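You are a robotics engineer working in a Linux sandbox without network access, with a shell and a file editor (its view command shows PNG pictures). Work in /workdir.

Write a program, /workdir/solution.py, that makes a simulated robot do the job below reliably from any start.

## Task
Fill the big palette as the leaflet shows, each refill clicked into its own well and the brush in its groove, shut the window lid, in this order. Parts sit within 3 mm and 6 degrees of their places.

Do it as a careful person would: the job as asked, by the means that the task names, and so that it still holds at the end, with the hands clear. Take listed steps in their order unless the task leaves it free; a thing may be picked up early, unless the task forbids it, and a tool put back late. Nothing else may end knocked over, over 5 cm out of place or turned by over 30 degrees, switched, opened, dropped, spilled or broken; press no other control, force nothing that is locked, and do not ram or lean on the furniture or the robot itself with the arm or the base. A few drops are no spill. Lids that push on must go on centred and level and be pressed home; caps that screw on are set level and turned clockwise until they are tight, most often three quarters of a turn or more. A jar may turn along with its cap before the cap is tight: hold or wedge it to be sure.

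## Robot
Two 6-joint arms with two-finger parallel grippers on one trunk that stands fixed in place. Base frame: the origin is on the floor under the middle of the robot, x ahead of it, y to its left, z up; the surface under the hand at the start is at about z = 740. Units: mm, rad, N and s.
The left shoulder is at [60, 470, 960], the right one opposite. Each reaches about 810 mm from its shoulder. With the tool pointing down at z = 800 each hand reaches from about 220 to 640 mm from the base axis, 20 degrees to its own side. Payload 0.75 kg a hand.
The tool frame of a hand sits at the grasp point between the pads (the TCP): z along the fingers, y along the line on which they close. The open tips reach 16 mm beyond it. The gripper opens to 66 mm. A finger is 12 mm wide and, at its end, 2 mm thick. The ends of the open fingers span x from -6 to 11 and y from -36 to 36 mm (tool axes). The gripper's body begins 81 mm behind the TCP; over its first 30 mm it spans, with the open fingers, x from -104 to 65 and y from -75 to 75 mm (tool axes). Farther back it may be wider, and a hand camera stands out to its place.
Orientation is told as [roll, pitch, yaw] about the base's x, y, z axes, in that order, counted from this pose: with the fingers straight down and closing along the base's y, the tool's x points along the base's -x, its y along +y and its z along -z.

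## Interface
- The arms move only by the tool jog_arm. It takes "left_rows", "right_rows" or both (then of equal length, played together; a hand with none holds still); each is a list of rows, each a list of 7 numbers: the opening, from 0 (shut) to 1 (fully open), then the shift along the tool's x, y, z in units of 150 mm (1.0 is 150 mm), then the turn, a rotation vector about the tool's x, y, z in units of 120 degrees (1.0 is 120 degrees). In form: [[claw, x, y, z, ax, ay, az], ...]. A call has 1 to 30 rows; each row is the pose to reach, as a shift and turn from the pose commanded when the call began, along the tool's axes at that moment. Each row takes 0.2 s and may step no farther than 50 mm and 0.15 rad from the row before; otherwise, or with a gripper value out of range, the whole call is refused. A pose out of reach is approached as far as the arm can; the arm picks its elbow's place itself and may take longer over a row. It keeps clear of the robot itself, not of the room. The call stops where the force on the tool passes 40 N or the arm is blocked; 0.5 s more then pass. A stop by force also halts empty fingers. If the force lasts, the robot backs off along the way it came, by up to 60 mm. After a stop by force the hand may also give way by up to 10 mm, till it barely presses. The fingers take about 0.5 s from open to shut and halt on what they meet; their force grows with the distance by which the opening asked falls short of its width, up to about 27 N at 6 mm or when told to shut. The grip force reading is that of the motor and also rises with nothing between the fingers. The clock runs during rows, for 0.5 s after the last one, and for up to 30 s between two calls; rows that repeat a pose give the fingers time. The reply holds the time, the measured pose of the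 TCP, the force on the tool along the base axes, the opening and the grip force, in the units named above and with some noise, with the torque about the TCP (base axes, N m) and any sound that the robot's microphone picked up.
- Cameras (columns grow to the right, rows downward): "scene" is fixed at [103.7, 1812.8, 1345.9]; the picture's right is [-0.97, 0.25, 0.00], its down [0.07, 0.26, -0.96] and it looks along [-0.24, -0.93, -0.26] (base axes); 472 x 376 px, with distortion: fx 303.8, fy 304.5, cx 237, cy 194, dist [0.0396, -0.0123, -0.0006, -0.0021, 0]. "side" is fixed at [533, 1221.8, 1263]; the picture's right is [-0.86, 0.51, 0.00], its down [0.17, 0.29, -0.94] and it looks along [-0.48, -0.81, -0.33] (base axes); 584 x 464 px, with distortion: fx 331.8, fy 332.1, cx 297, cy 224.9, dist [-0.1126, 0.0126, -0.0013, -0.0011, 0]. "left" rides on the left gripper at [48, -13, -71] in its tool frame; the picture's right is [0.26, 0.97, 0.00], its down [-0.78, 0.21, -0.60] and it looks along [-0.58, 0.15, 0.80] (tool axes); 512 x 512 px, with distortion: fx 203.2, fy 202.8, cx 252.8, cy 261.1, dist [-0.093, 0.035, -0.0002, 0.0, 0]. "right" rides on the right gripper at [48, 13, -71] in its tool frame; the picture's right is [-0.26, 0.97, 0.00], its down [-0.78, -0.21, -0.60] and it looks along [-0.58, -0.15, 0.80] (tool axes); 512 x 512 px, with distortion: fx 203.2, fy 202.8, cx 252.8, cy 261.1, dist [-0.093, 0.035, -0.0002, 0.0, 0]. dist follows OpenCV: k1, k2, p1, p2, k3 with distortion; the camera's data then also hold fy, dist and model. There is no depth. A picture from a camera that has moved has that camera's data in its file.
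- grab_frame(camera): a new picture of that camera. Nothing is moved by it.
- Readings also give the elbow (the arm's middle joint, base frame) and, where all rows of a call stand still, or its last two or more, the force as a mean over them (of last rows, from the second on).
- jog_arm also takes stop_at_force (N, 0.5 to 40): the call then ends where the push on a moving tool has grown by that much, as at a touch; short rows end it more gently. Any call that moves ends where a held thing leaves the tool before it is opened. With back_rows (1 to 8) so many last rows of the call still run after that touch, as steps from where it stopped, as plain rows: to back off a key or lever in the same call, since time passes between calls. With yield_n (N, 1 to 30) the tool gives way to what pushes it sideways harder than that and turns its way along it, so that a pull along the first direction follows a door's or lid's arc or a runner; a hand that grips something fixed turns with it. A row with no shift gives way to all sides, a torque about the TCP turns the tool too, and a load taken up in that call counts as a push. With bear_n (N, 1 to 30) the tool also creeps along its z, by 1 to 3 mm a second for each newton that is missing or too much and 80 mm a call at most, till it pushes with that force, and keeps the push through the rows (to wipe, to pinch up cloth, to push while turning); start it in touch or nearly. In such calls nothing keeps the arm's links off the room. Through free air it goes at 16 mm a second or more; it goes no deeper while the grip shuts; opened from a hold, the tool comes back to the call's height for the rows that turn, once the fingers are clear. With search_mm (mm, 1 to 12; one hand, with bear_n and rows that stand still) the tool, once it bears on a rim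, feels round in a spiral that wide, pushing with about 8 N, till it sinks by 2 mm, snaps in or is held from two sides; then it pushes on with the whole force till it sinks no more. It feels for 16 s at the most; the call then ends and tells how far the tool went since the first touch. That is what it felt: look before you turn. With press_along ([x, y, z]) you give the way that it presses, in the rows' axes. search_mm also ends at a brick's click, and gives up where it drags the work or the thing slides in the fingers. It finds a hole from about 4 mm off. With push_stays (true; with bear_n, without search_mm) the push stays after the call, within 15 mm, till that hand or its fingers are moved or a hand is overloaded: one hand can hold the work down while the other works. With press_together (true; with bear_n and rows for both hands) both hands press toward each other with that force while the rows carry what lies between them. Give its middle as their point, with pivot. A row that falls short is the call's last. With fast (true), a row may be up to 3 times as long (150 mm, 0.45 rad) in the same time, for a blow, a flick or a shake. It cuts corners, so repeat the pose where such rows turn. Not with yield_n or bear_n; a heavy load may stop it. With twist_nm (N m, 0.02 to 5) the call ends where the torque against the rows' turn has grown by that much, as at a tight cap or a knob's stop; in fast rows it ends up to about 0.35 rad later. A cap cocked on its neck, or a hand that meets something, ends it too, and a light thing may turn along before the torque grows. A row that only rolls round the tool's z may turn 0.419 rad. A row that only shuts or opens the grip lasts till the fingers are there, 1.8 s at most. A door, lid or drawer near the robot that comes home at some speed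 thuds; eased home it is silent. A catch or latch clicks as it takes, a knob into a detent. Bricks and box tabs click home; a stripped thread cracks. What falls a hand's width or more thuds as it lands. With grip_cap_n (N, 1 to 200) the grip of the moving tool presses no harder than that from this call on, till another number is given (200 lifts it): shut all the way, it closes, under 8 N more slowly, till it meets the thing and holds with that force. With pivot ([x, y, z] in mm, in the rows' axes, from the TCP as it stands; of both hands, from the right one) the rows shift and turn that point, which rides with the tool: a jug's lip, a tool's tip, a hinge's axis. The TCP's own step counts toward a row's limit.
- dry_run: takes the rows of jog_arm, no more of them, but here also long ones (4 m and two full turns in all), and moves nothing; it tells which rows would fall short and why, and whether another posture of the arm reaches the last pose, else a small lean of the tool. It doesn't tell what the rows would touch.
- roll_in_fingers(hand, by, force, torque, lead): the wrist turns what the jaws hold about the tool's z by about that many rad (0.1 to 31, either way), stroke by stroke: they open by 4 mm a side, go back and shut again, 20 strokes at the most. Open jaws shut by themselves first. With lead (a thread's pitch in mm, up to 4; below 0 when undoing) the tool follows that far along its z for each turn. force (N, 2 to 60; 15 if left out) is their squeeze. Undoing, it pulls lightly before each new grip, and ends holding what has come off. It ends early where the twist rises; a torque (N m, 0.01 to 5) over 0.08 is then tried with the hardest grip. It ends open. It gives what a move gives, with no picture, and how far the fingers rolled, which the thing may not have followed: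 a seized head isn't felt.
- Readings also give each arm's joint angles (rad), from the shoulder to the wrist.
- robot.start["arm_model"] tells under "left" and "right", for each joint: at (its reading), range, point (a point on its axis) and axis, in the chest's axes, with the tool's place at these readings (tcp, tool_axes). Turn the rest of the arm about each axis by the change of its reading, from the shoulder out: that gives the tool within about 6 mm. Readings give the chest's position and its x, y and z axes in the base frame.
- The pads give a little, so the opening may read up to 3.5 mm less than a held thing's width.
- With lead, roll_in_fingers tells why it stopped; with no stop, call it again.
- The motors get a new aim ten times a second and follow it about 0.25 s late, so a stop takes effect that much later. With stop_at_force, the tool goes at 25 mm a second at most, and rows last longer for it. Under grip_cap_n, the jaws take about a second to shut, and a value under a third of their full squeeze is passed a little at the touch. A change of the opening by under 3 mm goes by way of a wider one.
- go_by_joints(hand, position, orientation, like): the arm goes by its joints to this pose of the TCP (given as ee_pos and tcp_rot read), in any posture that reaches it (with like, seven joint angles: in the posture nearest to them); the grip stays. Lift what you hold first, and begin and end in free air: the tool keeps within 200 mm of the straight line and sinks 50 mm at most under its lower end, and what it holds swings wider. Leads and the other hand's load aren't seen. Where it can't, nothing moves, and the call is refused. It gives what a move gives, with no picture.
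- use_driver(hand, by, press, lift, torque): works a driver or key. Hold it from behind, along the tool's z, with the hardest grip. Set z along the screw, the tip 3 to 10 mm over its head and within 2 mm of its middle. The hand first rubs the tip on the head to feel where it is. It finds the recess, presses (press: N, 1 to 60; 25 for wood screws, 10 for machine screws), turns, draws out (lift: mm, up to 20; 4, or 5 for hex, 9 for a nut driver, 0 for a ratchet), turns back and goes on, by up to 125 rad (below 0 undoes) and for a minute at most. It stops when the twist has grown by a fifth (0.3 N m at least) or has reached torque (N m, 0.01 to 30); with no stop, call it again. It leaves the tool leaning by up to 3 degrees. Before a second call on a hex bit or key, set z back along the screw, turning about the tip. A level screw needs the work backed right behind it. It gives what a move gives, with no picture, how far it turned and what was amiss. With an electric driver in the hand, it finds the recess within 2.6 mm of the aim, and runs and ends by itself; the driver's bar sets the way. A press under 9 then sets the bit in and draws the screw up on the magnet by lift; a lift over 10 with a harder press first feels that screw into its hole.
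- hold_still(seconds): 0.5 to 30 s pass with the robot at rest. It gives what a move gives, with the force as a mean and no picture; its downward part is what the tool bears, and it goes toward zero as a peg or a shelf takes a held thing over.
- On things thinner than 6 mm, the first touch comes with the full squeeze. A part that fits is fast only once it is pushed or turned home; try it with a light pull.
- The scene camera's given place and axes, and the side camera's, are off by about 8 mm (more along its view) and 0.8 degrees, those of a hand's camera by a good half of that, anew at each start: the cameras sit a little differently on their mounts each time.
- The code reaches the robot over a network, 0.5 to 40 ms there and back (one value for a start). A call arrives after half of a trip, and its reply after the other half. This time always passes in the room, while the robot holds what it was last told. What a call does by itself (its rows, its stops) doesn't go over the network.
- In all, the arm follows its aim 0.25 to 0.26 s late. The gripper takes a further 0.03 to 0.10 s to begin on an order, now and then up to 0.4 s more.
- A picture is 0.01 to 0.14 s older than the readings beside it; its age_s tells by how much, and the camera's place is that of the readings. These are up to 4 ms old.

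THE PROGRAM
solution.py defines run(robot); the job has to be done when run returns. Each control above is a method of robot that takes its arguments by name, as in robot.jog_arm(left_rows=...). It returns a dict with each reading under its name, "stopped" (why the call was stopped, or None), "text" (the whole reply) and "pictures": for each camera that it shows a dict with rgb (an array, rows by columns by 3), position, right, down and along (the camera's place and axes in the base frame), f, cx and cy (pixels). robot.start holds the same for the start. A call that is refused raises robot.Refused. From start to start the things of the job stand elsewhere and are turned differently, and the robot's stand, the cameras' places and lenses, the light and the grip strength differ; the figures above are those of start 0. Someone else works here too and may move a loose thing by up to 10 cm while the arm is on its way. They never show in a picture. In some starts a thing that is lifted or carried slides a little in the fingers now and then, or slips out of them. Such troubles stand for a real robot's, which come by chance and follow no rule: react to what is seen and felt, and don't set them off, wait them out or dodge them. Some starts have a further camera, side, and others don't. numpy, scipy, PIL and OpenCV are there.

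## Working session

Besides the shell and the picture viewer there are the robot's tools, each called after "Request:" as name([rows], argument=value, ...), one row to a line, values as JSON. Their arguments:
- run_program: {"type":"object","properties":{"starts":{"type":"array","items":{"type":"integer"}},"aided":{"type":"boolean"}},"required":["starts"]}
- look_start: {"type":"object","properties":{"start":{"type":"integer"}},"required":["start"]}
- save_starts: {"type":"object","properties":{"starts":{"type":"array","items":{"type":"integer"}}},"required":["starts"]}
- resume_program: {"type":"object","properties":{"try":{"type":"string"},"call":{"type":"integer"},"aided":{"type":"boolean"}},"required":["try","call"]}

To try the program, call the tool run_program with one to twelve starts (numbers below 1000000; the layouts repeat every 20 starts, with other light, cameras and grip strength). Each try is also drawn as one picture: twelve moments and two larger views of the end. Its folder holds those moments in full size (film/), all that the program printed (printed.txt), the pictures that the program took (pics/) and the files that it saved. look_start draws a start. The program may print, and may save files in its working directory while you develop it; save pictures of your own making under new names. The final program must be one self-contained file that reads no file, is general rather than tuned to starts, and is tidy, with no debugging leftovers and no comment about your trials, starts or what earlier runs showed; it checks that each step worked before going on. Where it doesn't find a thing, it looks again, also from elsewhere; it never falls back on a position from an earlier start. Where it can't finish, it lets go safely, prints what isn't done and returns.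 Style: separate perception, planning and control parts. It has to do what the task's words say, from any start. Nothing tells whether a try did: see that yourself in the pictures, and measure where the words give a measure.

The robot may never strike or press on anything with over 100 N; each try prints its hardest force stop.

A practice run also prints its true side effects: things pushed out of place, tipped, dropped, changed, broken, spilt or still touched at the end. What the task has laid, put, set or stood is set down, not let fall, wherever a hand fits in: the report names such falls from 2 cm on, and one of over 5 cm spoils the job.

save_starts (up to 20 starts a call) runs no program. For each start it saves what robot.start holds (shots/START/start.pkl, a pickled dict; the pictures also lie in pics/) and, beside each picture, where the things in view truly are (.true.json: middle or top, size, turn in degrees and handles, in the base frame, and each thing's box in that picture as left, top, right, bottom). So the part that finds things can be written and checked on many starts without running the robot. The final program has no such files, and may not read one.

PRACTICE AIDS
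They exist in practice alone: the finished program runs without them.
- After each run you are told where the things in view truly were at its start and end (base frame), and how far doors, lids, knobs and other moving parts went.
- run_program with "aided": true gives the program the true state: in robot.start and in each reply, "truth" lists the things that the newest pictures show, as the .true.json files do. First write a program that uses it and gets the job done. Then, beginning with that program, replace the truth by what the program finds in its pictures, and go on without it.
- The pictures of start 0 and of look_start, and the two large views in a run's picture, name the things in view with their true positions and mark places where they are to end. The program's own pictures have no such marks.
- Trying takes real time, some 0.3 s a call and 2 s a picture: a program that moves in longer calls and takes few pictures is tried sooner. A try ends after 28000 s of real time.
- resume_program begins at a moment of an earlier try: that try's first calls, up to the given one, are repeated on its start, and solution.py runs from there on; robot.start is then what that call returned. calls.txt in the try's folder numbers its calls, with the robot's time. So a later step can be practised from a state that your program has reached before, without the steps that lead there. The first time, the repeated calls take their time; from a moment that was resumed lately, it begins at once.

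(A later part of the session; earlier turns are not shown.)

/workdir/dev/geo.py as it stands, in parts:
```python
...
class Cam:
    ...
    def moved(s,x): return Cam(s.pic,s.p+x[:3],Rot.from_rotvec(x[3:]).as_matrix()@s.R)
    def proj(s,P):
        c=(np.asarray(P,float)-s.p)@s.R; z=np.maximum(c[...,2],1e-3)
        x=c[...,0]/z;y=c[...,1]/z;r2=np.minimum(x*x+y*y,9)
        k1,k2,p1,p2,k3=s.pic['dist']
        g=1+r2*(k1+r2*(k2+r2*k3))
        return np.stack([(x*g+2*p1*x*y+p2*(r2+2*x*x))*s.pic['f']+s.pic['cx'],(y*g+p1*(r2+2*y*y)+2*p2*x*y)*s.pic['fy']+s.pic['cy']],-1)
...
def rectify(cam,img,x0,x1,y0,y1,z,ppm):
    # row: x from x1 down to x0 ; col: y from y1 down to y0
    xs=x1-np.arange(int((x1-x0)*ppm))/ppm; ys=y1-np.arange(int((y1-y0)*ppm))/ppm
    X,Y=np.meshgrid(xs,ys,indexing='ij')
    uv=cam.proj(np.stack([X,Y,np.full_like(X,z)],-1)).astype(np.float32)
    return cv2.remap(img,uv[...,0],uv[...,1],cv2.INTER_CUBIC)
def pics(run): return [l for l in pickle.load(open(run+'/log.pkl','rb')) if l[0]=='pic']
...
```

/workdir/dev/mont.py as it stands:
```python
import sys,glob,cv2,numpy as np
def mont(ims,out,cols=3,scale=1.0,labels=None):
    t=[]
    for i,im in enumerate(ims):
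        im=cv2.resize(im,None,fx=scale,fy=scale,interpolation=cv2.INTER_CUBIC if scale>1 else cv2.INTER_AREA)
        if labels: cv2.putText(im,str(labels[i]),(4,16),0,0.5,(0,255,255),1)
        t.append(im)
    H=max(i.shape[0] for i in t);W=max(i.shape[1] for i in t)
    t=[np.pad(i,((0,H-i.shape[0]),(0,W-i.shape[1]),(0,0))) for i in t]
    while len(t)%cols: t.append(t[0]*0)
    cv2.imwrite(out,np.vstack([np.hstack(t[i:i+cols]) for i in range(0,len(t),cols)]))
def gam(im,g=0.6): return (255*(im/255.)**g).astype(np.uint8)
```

View /workdir/v/a.png

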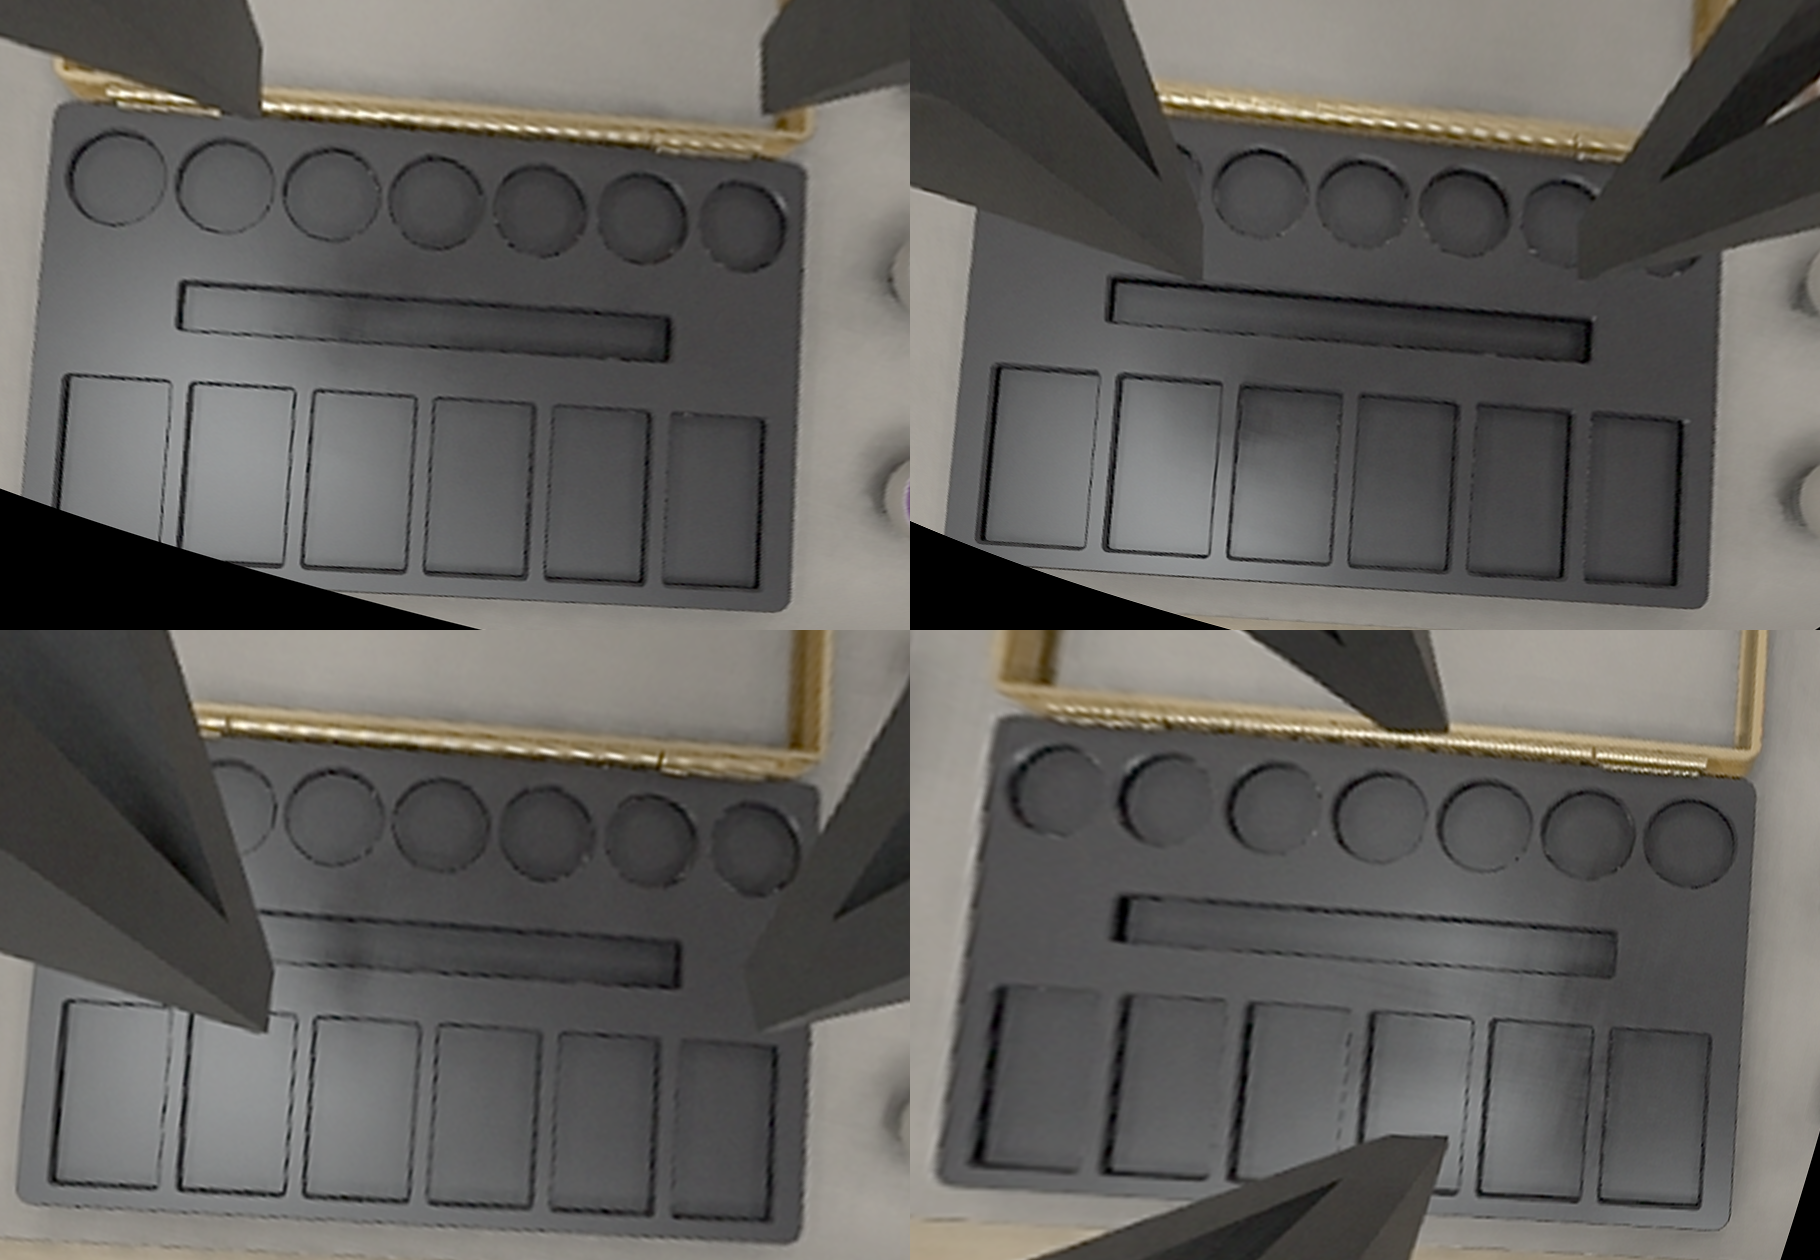

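```bash
cd /workdir; cat > dev/a1.py <<'EOF'
import sys;sys.path.insert(0,'dev')
from mont import *
from geo import *
L=pics('runs/003_start0')
# initial poses from hand picked refill centres / palette corners
T={t['name'].split()[0]:np.array(t['centre'])+[0,0,4] for t in L[0][3]['truth'] if 'refill' in t['name']}
for l in L:
    for t in l[3]['truth']:
        if 'refill' in t['name']: T[t['name'].split()[0]]=np.array(t['centre'])+[0,0,4]
lab={0:dict(plum=(232,89),navy=(180,149),charcoal=(248,173),ivory=(203,213),peach=(259,231),cherry=(219,259),moss=(268,272)),
 5:dict(rose=(693-512,865-512),bronze=(747-512,865-512),gold=(813-512,862-512),lilac=(816-512,886-512),pearl=(757-512,888-512)),
 }
c=Cam(L[0][3]['pictures']['right'])
def f(x): return np.r_[(c.moved(x).proj([T[k] for k in lab[0]])-np.array(list(lab[0].values()))).ravel(),x[:3]*.05]
r=least_squares(f,np.zeros(6),x_scale=[1,1,1,.01,.01,.01]);print(r.x[:3],np.degrees(r.x[3:]),r.fun)
out=[]
for i in (0,1,3,5):
    c=Cam(L[i][3]['pictures']['right']).moved(r.x)
    out.append(rectify(c,gam(c.pic['rgb'][...,::-1].copy()),220,540,-360,200,760,1.8))
mont(out,'v/a.png',2)
EOF
python3 dev/a1.py
```

```text
[ 0.55 -1.94 -1.58] [-2.82 -1.94  4.09] [-0.04  0.33 -0.38 -0.02  0.34 -0.17 -0.43 -0.17  0.59 -0.21  0.4  -0.24 -0.45  0.4   0.03 -0.1  -0.08]
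```

View /workdir/v/a.png

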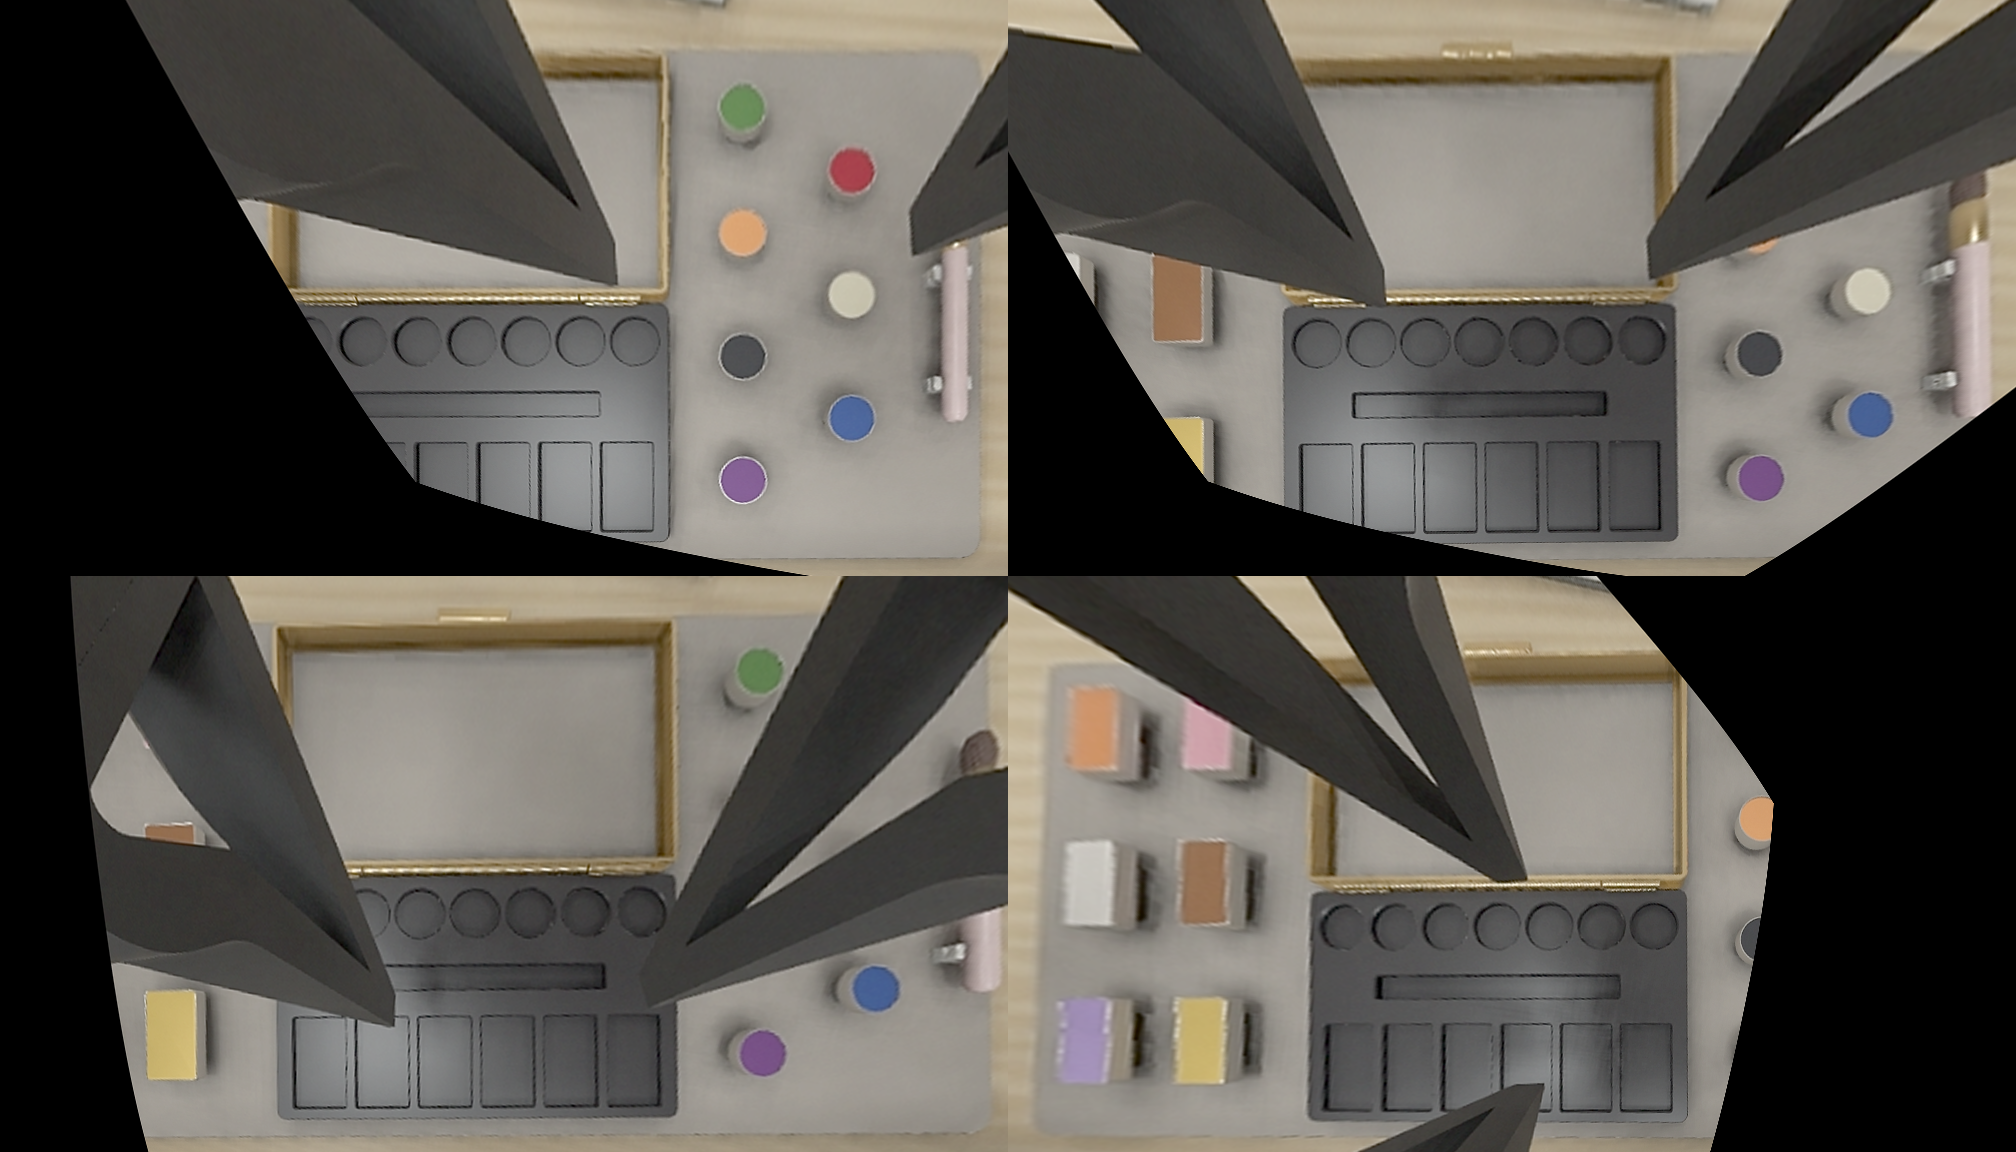

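```bash
cd /workdir; python3 -c "
import sys;sys.path.insert(0,'dev')
from mont import *
from geo import *
L=pics('runs/003_start0')
ims=[gam(l[3]['pictures'][l[1]]['rgb'][...,::-1].copy(),0.45) for l in L]
def grid(im,x0,y0,s):
    im=cv2.resize(im,None,fx=s,fy=s,interpolation=cv2.INTER_CUBIC)
    for x in range(0,im.shape[1]//s,20):
        cv2.putText(im,str(x+x0),(x*s+s//2,12),0,0.4,(0,255,255),1);cv2.line(im,(x*s+s//2,0),(x*s+s//2,20),(0,255,255))
    for y in range(0,im.shape[0]//s,20):
        cv2.putText(im,str(y+y0),(0,y*s+s//2),0,0.4,(0,255,255),1);cv2.line(im,(0,y*s+s//2),(20,y*s+s//2),(0,255,255))
    return im
mont([grid(ims[i][180:512,0:512],0,180,2) for i in (10,14,15,16)],'v/a.png',2,1)
"
```

```text
(no output)
```

View /workdir/v/a.png

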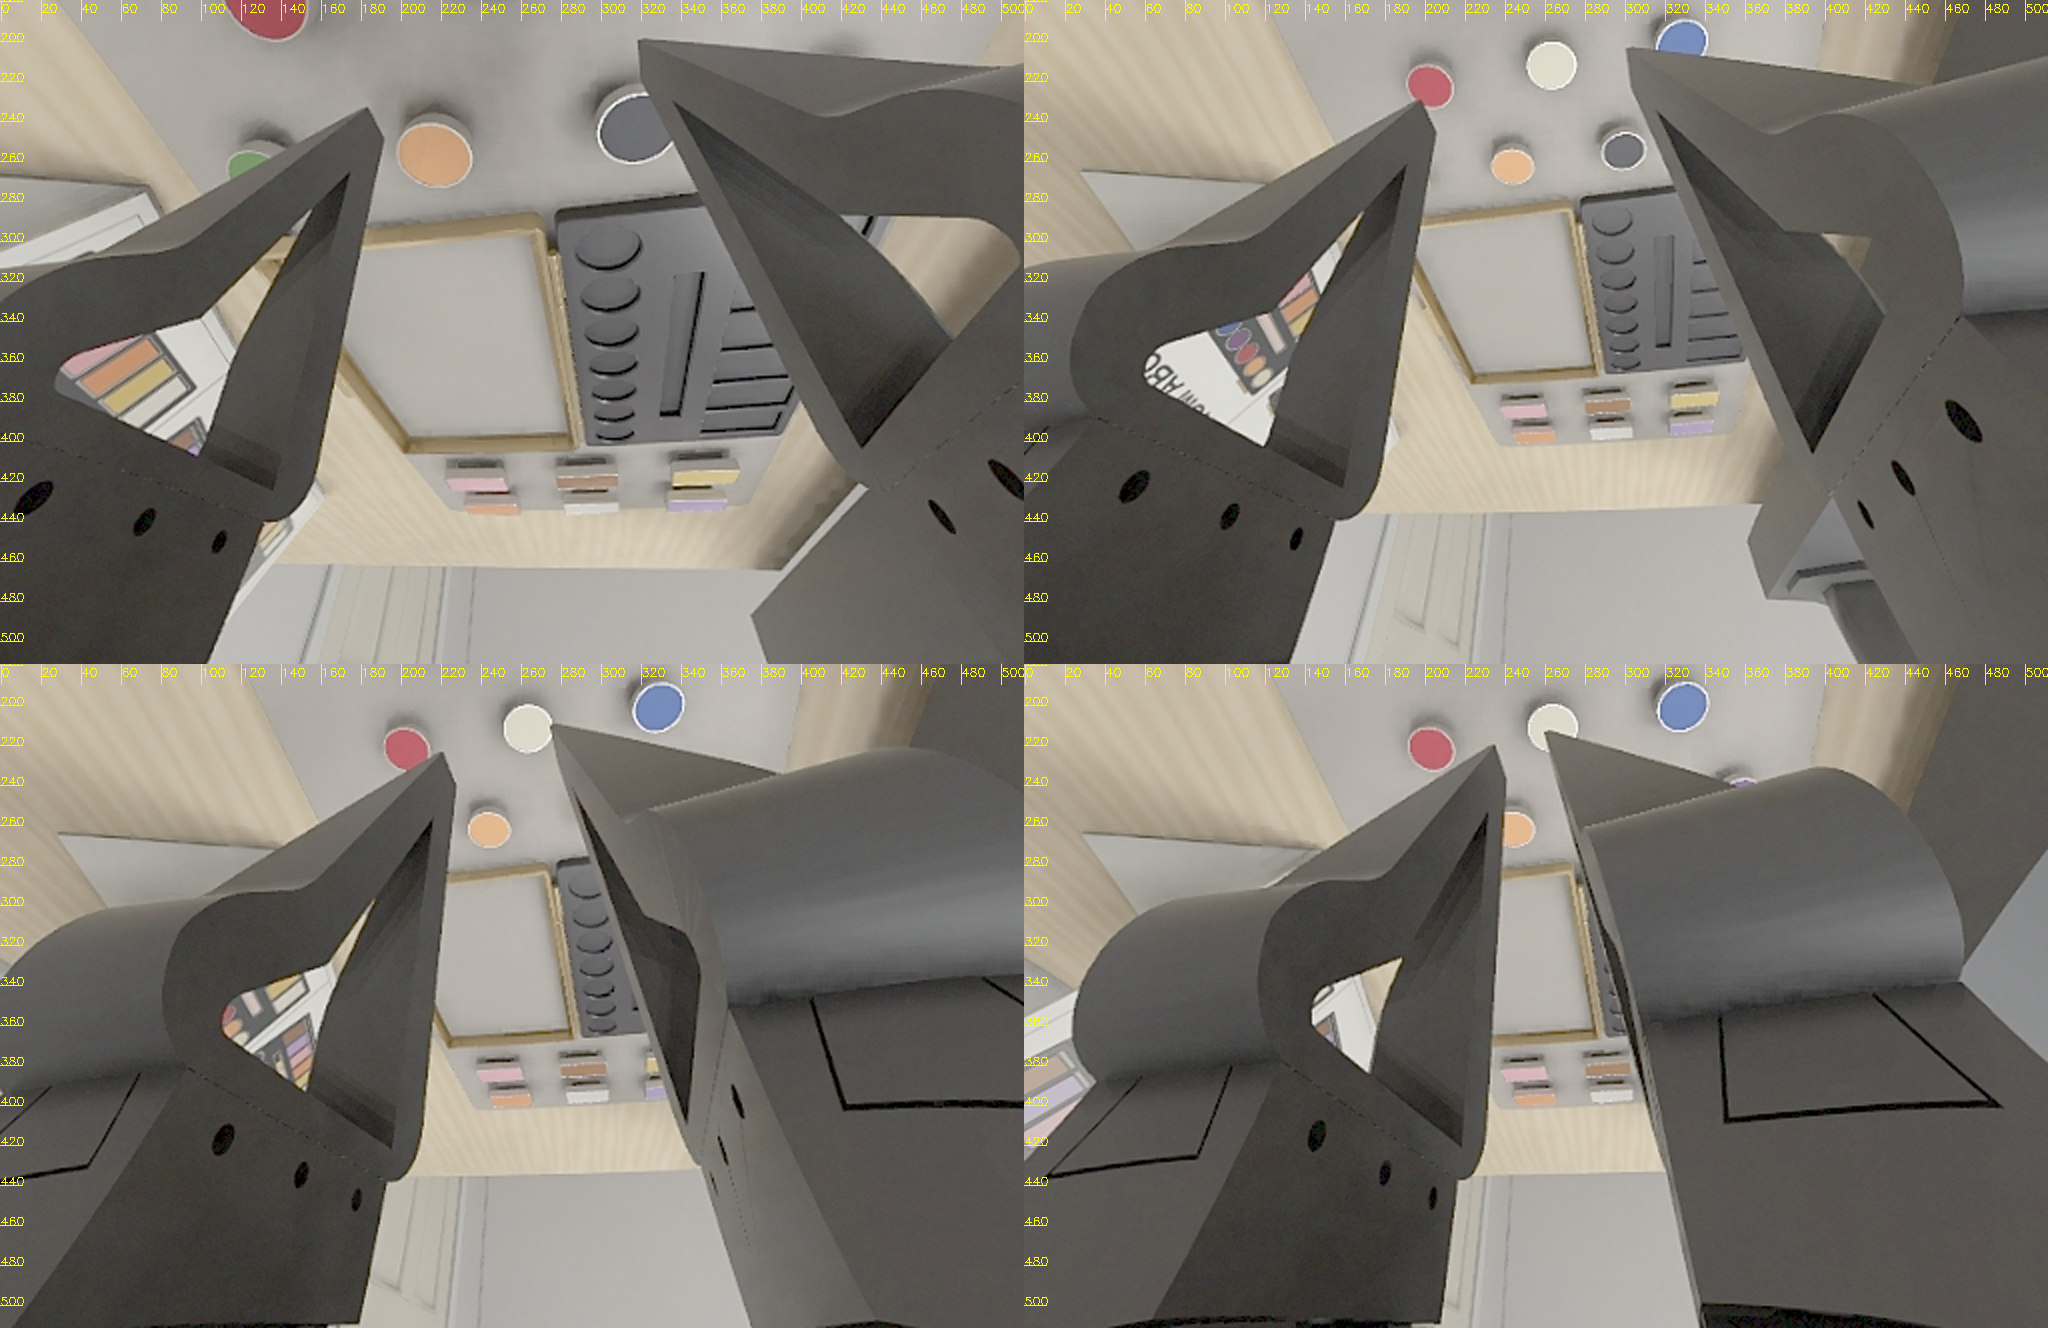

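```bash
cd /workdir; cat > dev/a2.py <<'EOF'
import sys;sys.path.insert(0,'dev')
from mont import *
from geo import *
L=pics('runs/003_start0')
pic=L[10][3]['pictures']['right']
al=np.array([-0.5765,-0.1525,0.8025]);ri=np.array([-0.256,0.9667,0]);dn=np.cross(al,ri)
R=np.array([ri,dn,al]).T;u,_,vt=np.linalg.svd(R);R=u@vt
lab=[(66.2,0,0,-1,dict(A=(367,107),B=(383,137),P=(349,174),Q=(274,490),h1=(219,541),h2=(144,521),h3=(34,496))),
(66.2,0,0,1,dict(A=(638,39),B=(641,77),P=(673,100),Q=(862,447),h1=(942,516),h2=(1005,478))),
(49.9,1024,0,-1,dict(A=(1423,100),B=(1436,131),P=(1406,166),Q=(1344,488),h1=(1296,538),h2=(1230,515),h3=(1134,486))),
(49.9,1024,0,1,dict(A=(1628,47),B=(1631,84),P=(1657,110),Q=(1812,453),h1=(1866,514),h2=(1903,477),h3=(1963,420))),
(25.7,0,664,-1,dict(A=(443,752),B=(455,785),P=(432,821),Q=(391,1149),h1=(356,1199),h2=(301,1175),h3=(223,1139))),
(25.7,0,664,1,dict(A=(552,723),Q=(687,1126),h1=(714,1184),h2=(722,1147),h3=(738,1100))),
(12.1,1024,664,-1,dict(A=(1494,745),B=(1505,778),P=(1486,815),Q=(1462,1146),h1=(1433,1198),h2=(1385,1172),h3=(1316,1135))),
(12.1,1024,664,1,dict(A=(1545,731)))]
names=['A','B','P','Q','h1','h2','h3']
c0=Cam(pic,np.array([48,13,-71.]),R)
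def px(q,ox,oy): return np.array([(q[0]-ox)/2-.25,(q[1]-oy)/2+180-.25])
def f(x):
    c=c0.moved(x[:6]);P=dict(zip(names,x[6:].reshape(-1,3)));r=[]
    for w,ox,oy,s,d in lab:
        for k,q in d.items():
            p=P[k]; r+=list(c.proj([p[0],s*(w/2+p[1]),p[2]])-px(q,ox,oy))
    return np.r_[r,x[0]*10,x[2]*10,x[3:6]*60]
x0=np.r_[np.zeros(6),[6,0,16,-6,0,16,0,0,0,-10,0,-40,-10,0,-50,0,0,-50,10,0,-50]]
r=least_squares(f,x0,x_scale='jac');print(r.x[:3],np.degrees(r.x[3:6]),np.std(r.fun));print(dict(zip(names,r.x[6:].reshape(-1,3))))
c=c0.moved(r.x[:6])
# rectify inner face
out=[]
for i,w,s in ((10,66.2,-1),(10,66.2,1),(14,49.9,-1),(15,25.7,-1)):
    im=gam(L[i][3]['pictures']['right']['rgb'][...,::-1].copy(),0.45)
    X,Z=np.meshgrid(np.arange(-30,50,1/6),np.arange(-70,30,1/6))
    uv=c.proj(np.stack([X,np.full_like(X,s*(w/2+r.x[7])),Z],-1)).astype(np.float32)
    o=cv2.remap(im,uv[...,0],uv[...,1],cv2.INTER_CUBIC)
    for x in range(-30,50,10):
        for z in range(-70,30,10): cv2.circle(o,((x+30)*6,(z+70)*6),2,(0,0,255) if x*z==0 else (0,255,255),-1)
    out.append(o)
mont(out,'v/a.png',4)
EOF
python3 dev/a2.py
```

```text
[-0.    0.86 -0.  ] [0.62 0.   0.2 ] 0.49242470011448375
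{'A': array([ 9.61,  0.58, 18.72]), 'B': array([ 0.47,  0.35, 17.84]), 'P': array([ 3.36,  2.35, -0.65]), 'Q': array([-15.9 ,   7.56, -54.44]), 'h1': array([-10.1 ,   8.01, -61.07]), 'h2': array([  1.85,   8.08, -60.92]), 'h3': array([ 13.74,   8.39, -60.86])}
```

View /workdir/v/a.png

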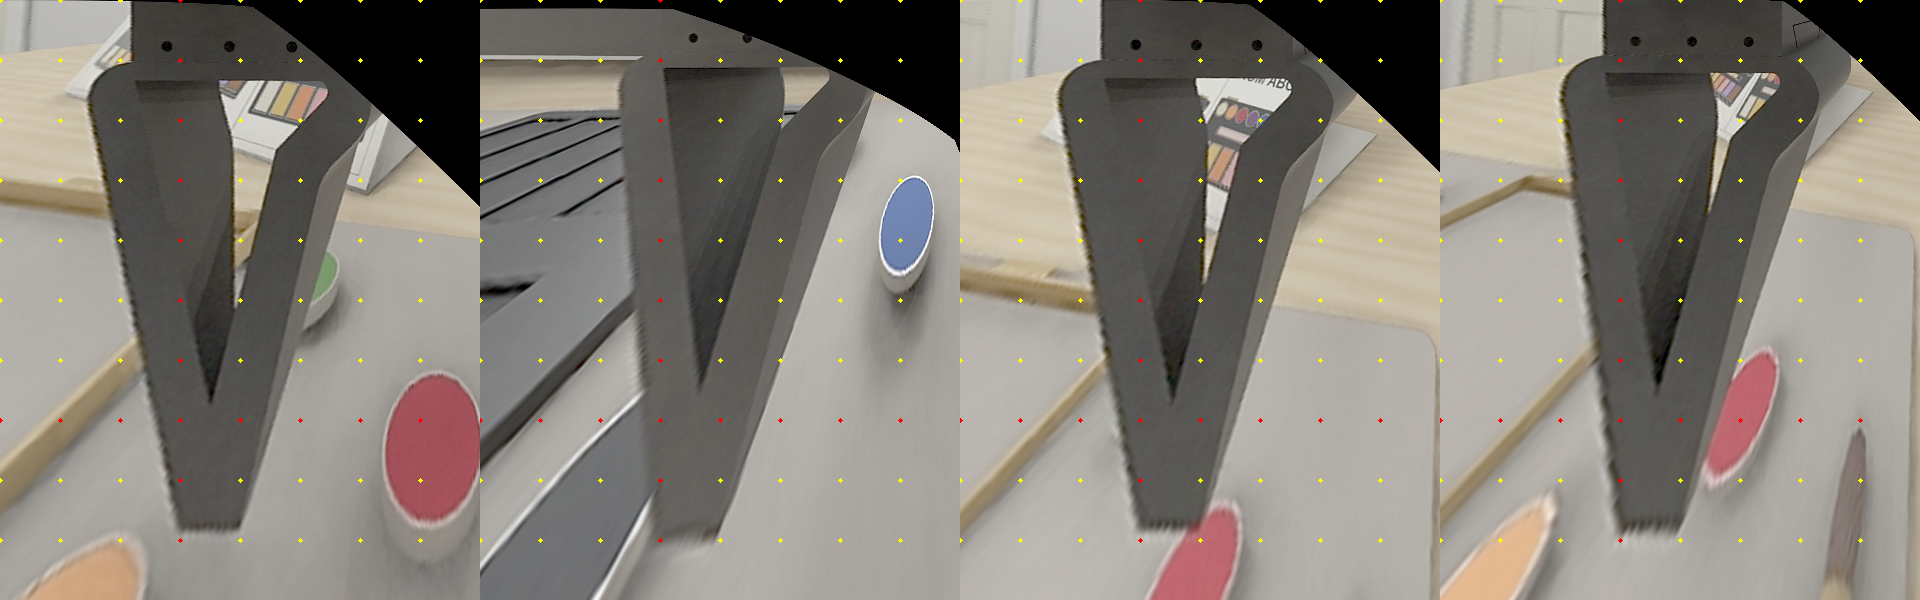

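```bash
cd /workdir; cat > dev/ed.py <<'EOF'
from geo import *
from scipy.spatial import ConvexHull
from scipy.ndimage import gaussian_filter1d
FLIP=np.diag([-1.,1,-1])
def toolR(rpy): return Rot.from_euler('xyz',rpy).as_matrix()@FLIP
def circle(cx,cy,r,z,n=40):
    a=np.arange(n)*2*np.pi/n;N=np.c_[np.cos(a),np.sin(a),0*a]
    return N*r+[cx,cy,z],N
def rect(cx,cy,hx,hy,z,nx,ny,m=2.5):
    u=np.linspace(-1,1,nx)*(hx-m);v=np.linspace(-1,1,ny)*(hy-m)
    P=np.vstack([np.c_[u,u*0+hy],np.c_[u,u*0-hy],np.c_[v*0+hx,v],np.c_[v*0-hx,v]])+[cx,cy]
    N=np.vstack([[[0,1,0]]*nx,[[0,-1,0]]*nx,[[1,0,0]]*ny,[[-1,0,0]]*ny]).astype(float)
    return np.c_[P,np.full(len(P),z)],N
def img_normals(cam,P,N):
    T=np.cross([0,0,1.],N)
    uv=cam.proj(P);t=cam.proj(P+0.1*T)-uv;o=cam.proj(P+0.1*N)-uv
    n=np.c_[t[:,1],-t[:,0]];n/=np.linalg.norm(n,axis=1)[:,None]+1e-12
    s=(n*o).sum(1);n*=np.sign(s)[:,None]
    return uv,n,np.abs(s)*10
def profiles(img,uv,n,reach,step=0.25):
    s=np.arange(-reach,reach+1e-6,step)
    t=np.c_[-n[:,1],n[:,0]];acc=0
    for k in (-1,0,1):
        q=(uv[:,None]+k*t[:,None]+s[None,:,None]*n[:,None]).astype(np.float32)
        acc=acc+cv2.remap(img,q[...,0],q[...,1],cv2.INTER_CUBIC,borderMode=cv2.BORDER_REPLICATE)/3
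    return s,acc
def hidden(eye,P,hull):
    a=hull[:,:3]@eye+hull[:,3];b=(P-eye)@hull[:,:3].T
    with np.errstate(divide='ignore',invalid='ignore'): t=-a/b
    lo=np.where(b<0,t,0).max(1);hi=np.where(b>0,t,1).min(1)
    return (np.maximum(lo,0)<np.minimum(hi,1))
def finger_hulls(p,R,w,m=3):
    H=[]
    for s in (-1,1):
        for V in ([[10,0,19],[0,0,19],[10,3,19],[0,3,19],[-22,7,-55],[26,7,-50],[-22,25,-55],[26,25,-50]],[[x,y,z] for x in(-22,32) for y in (6,30) for z in (-38,-85)]):
            V=np.array(V,float);V[:,1]=s*(V[:,1]+w/2)
            h=ConvexHull(V@R.T+p).equations;h[:,3]-=m;H.append(h)
    return H
EOF
cat > dev/a3.py <<'EOF'
import sys;sys.path.insert(0,'dev')
from mont import *
from ed import *
L=pics('runs/003_start0')
T={}
for l in L:
    for t in l[3]['truth']:
        if 'refill' in t['name'] and 'palette' not in t['name']: T[t['name']]=np.array(t['centre'])+[0,0,4]
G0=dict(x0=239,x1=371,hy=109,cy=-60,cxr=350.5,pr=30,rr=13.4,gx=315,ghx=6.5,ghy=70.5,rx=269.5,rp=34,rhx=24.9,rhy=14.4,er=12.3,hhx=24,hhy=13.5,z=760,bx=150,by=295,bz=744)
def model(g):
    out=[]
    P,N=rect((g['x0']+g['x1'])/2,g['cy'],(g['x1']-g['x0'])/2,g['hy'],g['z'],40,60,7);out.append(('outer',P,N))
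    for i in range(7): out.append(('well',*circle(g['cxr'],g['cy']+(i-3)*g['pr'],g['rr'],g['z'],30)))
    for i in range(6): out.append(('well',*rect(g['rx'],g['cy']+(i-2.5)*g['rp'],g['rhx'],g['rhy'],g['z'],15,8)))
    out.append(('well',*rect(g['gx'],g['cy'],g['ghx'],g['ghy'],g['z'],4,40)))
    for k,c in T.items():
        if 'eyes' in k: out.append(('ref',*circle(c[0],c[1],g['er'],c[2],30)))
        else: out.append(('ref',*rect(c[0],c[1],g['hhx'],g['hhy'],c[2],15,8)))
    out.append(('board',*rect(375,-60,g['bx'],g['by'],g['bz'],40,70,15)))
    return np.concatenate([[k]*len(P) for k,P,N in out]),np.vstack([o[1] for o in out]),np.vstack([o[2] for o in out])
def measure(l,cam,g,reach,use):
    kind,P,N=model(g);h=l[1];st=l[4]
    c0=Cam(cam.pic);Rt=toolR(st[h+'_tcp_rot']);pt=np.array(st[h+'_ee_pos'])
    D=cam.R@c0.R.T
    H=finger_hulls(cam.p+D@(pt-c0.p),D@Rt,st[h+'_grip_width'])
    uv,n,sc=img_normals(cam,P,N)
    ok=(uv>6).all(1)&(uv<505).all(1)&((P-cam.p)@cam.R[:,2]>20)&(sc>0.35)&np.isin(kind,use)
    for hh in H: ok&=~hidden(cam.p,P,hh)
    facing=((cam.p-P)*N).sum(1)>0
    ok&=~((kind=='outer')&(facing|(N[:,0]>.5)))
    ok&=~((kind=='board')&((N[:,0]>.5)&(abs(P[:,1]+60)<130)))
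    rgb=cam.pic['rgb'];lab=cv2.cvtColor(rgb.astype(np.float32)/255,cv2.COLOR_RGB2Lab)
    s,pr=profiles(lab,uv,n,reach+4)
    d=gaussian_filter1d(pr,3,axis=1,order=1)*4
    resp=d[...,0].copy()
    chroma=np.hypot(d[...,1],d[...,2])
    resp=np.where(np.isin(kind,['ref','board'])[:,None],chroma,resp)
    resp[:,np.abs(s)>reach]=-1
    j=resp.argmax(1);v=resp[np.arange(len(j)),j]
    ok&=(v>np.where(kind=='well',0.5,1.5))&(np.abs(s[j])<reach-.2)
    ok&=~((kind=='well')&facing)
    return np.flatnonzero(ok),(uv+s[j][:,None]*n)[ok],n[ok]
def fit(l,cam,g,sched):
    kind,P,N=model(g)
    for reach,use in sched:
        i,q,n=measure(l,cam,g,reach,use)
        f=lambda x: np.r_[((cam.moved(x).proj(P[i])-q)*n).sum(1),x[:3]*.1,x[3:]*10]
        r=least_squares(f,np.zeros(6),loss='cauchy',f_scale=max(reach/6,.4),x_scale=[1,1,1,.01,.01,.01]);cam=cam.moved(r.x)
    return cam,np.median(np.abs(r.fun)),len(i)
if __name__=='__main__':
    cams={}
    for i in list(range(14)):
        c=Cam(L[i][3]['pictures']['right']).moved(np.r_[0.55,-1.94,-1.58,np.radians([-2.82,-1.94,4.09])])
        A=['outer','ref','board'];B=A+['well']
        c,e,n=fit(L[i],c,G0,[(14,A),(10,A),(6,A),(3,A),(3,B),(2,B)]);cams[i]=c;c0=Cam(c.pic)
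        print(i,c.p-c0.p,np.degrees(Rot.from_matrix(c.R@c0.R.T).as_rotvec()),round(e,2),n)
    g=dict(G0);keys=[k for k in g if k not in()]
    for it in range(3):
        obs={i:measure(L[i],cams[i],g,2,B) for i in cams}
        def f(x):
            kind,P,N=model({**g,**dict(zip(keys,x))});r=[]
            for k,i in enumerate(cams):
                j,q,n=obs[i];r.append(((cams[i].moved(x[len(keys)+6*k:][:6]).proj(P[j])-q)*n).sum(1))
            return np.concatenate(r+[(x[:len(keys)]-[g[k] for k in keys])*.05])
        r=least_squares(f,np.r_[[g[k] for k in keys],np.zeros(6*len(cams))],loss='cauchy',f_scale=.4,x_scale='jac',max_nfev=15)
        g.update(zip(keys,r.x));cams={i:cams[i].moved(r.x[len(keys)+6*k:][:6]) for k,i in enumerate(cams)}
        print({k:round(float(v),2) for k,v in g.items()},np.median(np.abs(r.fun)))
    pickle.dump((g,{i:(c.p,c.R) for i,c in cams.items()}),open('v/ba.pkl','wb'))
    out=[]
    for i,c in cams.items():
        c0=Cam(c.pic);print(i,c.p-c0.p,np.degrees(Rot.from_matrix(c.R@c0.R.T).as_rotvec()))
        if i in(1,4,6,8):
            im=cv2.resize(gam(c.pic['rgb'][:330,:,::-1].copy()),None,fx=2,fy=2,interpolation=cv2.INTER_CUBIC)
            kind,P,N=model(g)
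            for u in c.proj(P[obs[i][0]]): cv2.circle(im,tuple(((u*2+.5)*16).astype(int)),12,(0,0,255),-1,cv2.LINE_AA,4)
            out.append(im)
    mont(out,'v/a.png',2)
EOF
time python3 dev/a3.py
```

```text
0 [ 0.15 -3.42 -0.83] [-2.34 -1.89  4.07] 0.32 437
1 [-2.41  0.95 -3.96] [-3.12 -2.85  3.56] 0.45 582
2 [ 1.86 -0.38 -2.09] [-2.66 -1.52  3.96] 0.27 455
3 [-2.    2.39 -7.95] [-2.95 -2.3   3.79] 0.3 506
4 [-0.5   2.97 -3.71] [-3.84 -1.27  3.6 ] 0.29 179
5 [ 7.94  4.86 13.87] [-4.2  -2.11  4.94] 0.29 403
6 [-0.63  8.25 -0.2 ] [-2.2  -3.09  4.09] 0.32 387
7 [1.64 3.86 1.04] [-1.96 -2.41  4.78] 0.25 298
8 [-0.21  5.98  4.89] [-2.81 -1.93  4.12] 0.4 315
9 [0.32 4.78 2.03] [-3.03 -2.24  3.79] 0.22 131
10 [1.73 4.05 2.32] [-2.66 -1.92  4.74] 0.26 295
11 [ 2.23 -2.83 -0.72] [-1.93  0.14  4.87] 0.25 101
12 [3.33 3.31 3.36] [-2.53 -0.9   4.95] 0.3 323
13 [5.68 4.03 4.85] [-3.16 -0.69  4.06] 0.42 495
{'x0': 237.26, 'x1': 362.32, 'hy': 111.69, 'cy': -59.66, 'cxr': 351.25, 'pr': 30.52, 'rr': 14.29, 'gx': 315.8, 'ghx': 7.58, 'ghy': 72.46, 'rx': 268.95, 'rp': 34.75, 'rhx': 25.94, 'rhy': 15.54, 'er': 12.15, 'hhx': 23.85, 'hhy': 12.73, 'z': 755.78, 'bx': 149.97, 'by': 295.12, 'bz': 747.31} 0.17286598855015414
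{'x0': 237.22, 'x1': 353.96, 'hy': 111.62, 'cy': -59.72, 'cxr': 351.39, 'pr': 30.56, 'rr': 14.3, 'gx': 315.87, 'ghx': 7.57, 'ghy': 72.5, 'rx': 268.94, 'rp': 34.82, 'rhx': 25.96, 'rhy': 15.53, 'er': 12.15, 'hhx': 23.85, 'hhy': 12.89, 'z': 755.65, 'bx': 149.95, 'by': 295.18, 'bz': 747.22} 0.19489115284947917
{'x0': 237.23, 'x1': 344.06, 'hy': 111.61, 'cy': -59.72, 'cxr': 351.38, 'pr': 30.57, 'rr': 14.3, 'gx': 315.88, 'ghx': 7.58, 'ghy': 72.53, 'rx': 268.96, 'rp': 34.81, 'rhx': 25.97, 'rhy': 15.5, 'er': 12.15, 'hhx': 23.87, 'hhy': 12.91, 'z': 755.66, 'bx': 149.94, 'by': 295.16, 'bz': 747.24} 0.2312288463274046
0 [ 1.08  0.4  -0.94] [-3.34 -1.64  3.97]
1 [ 0.29  1.05 -2.14] [-2.88 -2.01  3.54]
2 [-1.05  0.5  -1.79] [-2.6  -2.25  4.02]
3 [-0.9   1.34 -5.69] [-2.48 -1.98  3.66]
4 [ 0.06  2.69 -2.92] [-3.59 -1.56  3.19]
5 [4.1  3.52 6.96] [-3.09 -2.53  4.44]
6 [0.42 3.63 0.76] [-1.99 -2.89  4.32]
7 [1.45 3.71 1.04] [-1.98 -2.5   4.78]
8 [0.75 3.91 1.68] [-2.37 -2.34  4.47]
9 [0.14 4.4  2.01] [-2.94 -2.31  3.75]
10 [2.2  3.96 2.22] [-2.58 -1.74  4.73]
11 [ 1.3  -1.73  0.75] [-2.62 -0.27  4.92]
12 [2.64 3.93 2.98] [-2.62 -1.26  4.9 ]
13 [2.29 3.35 3.52] [-3.11 -1.75  4.18]
real	0m59.470s
user	1m2.251s
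sys	0m1.207s
```

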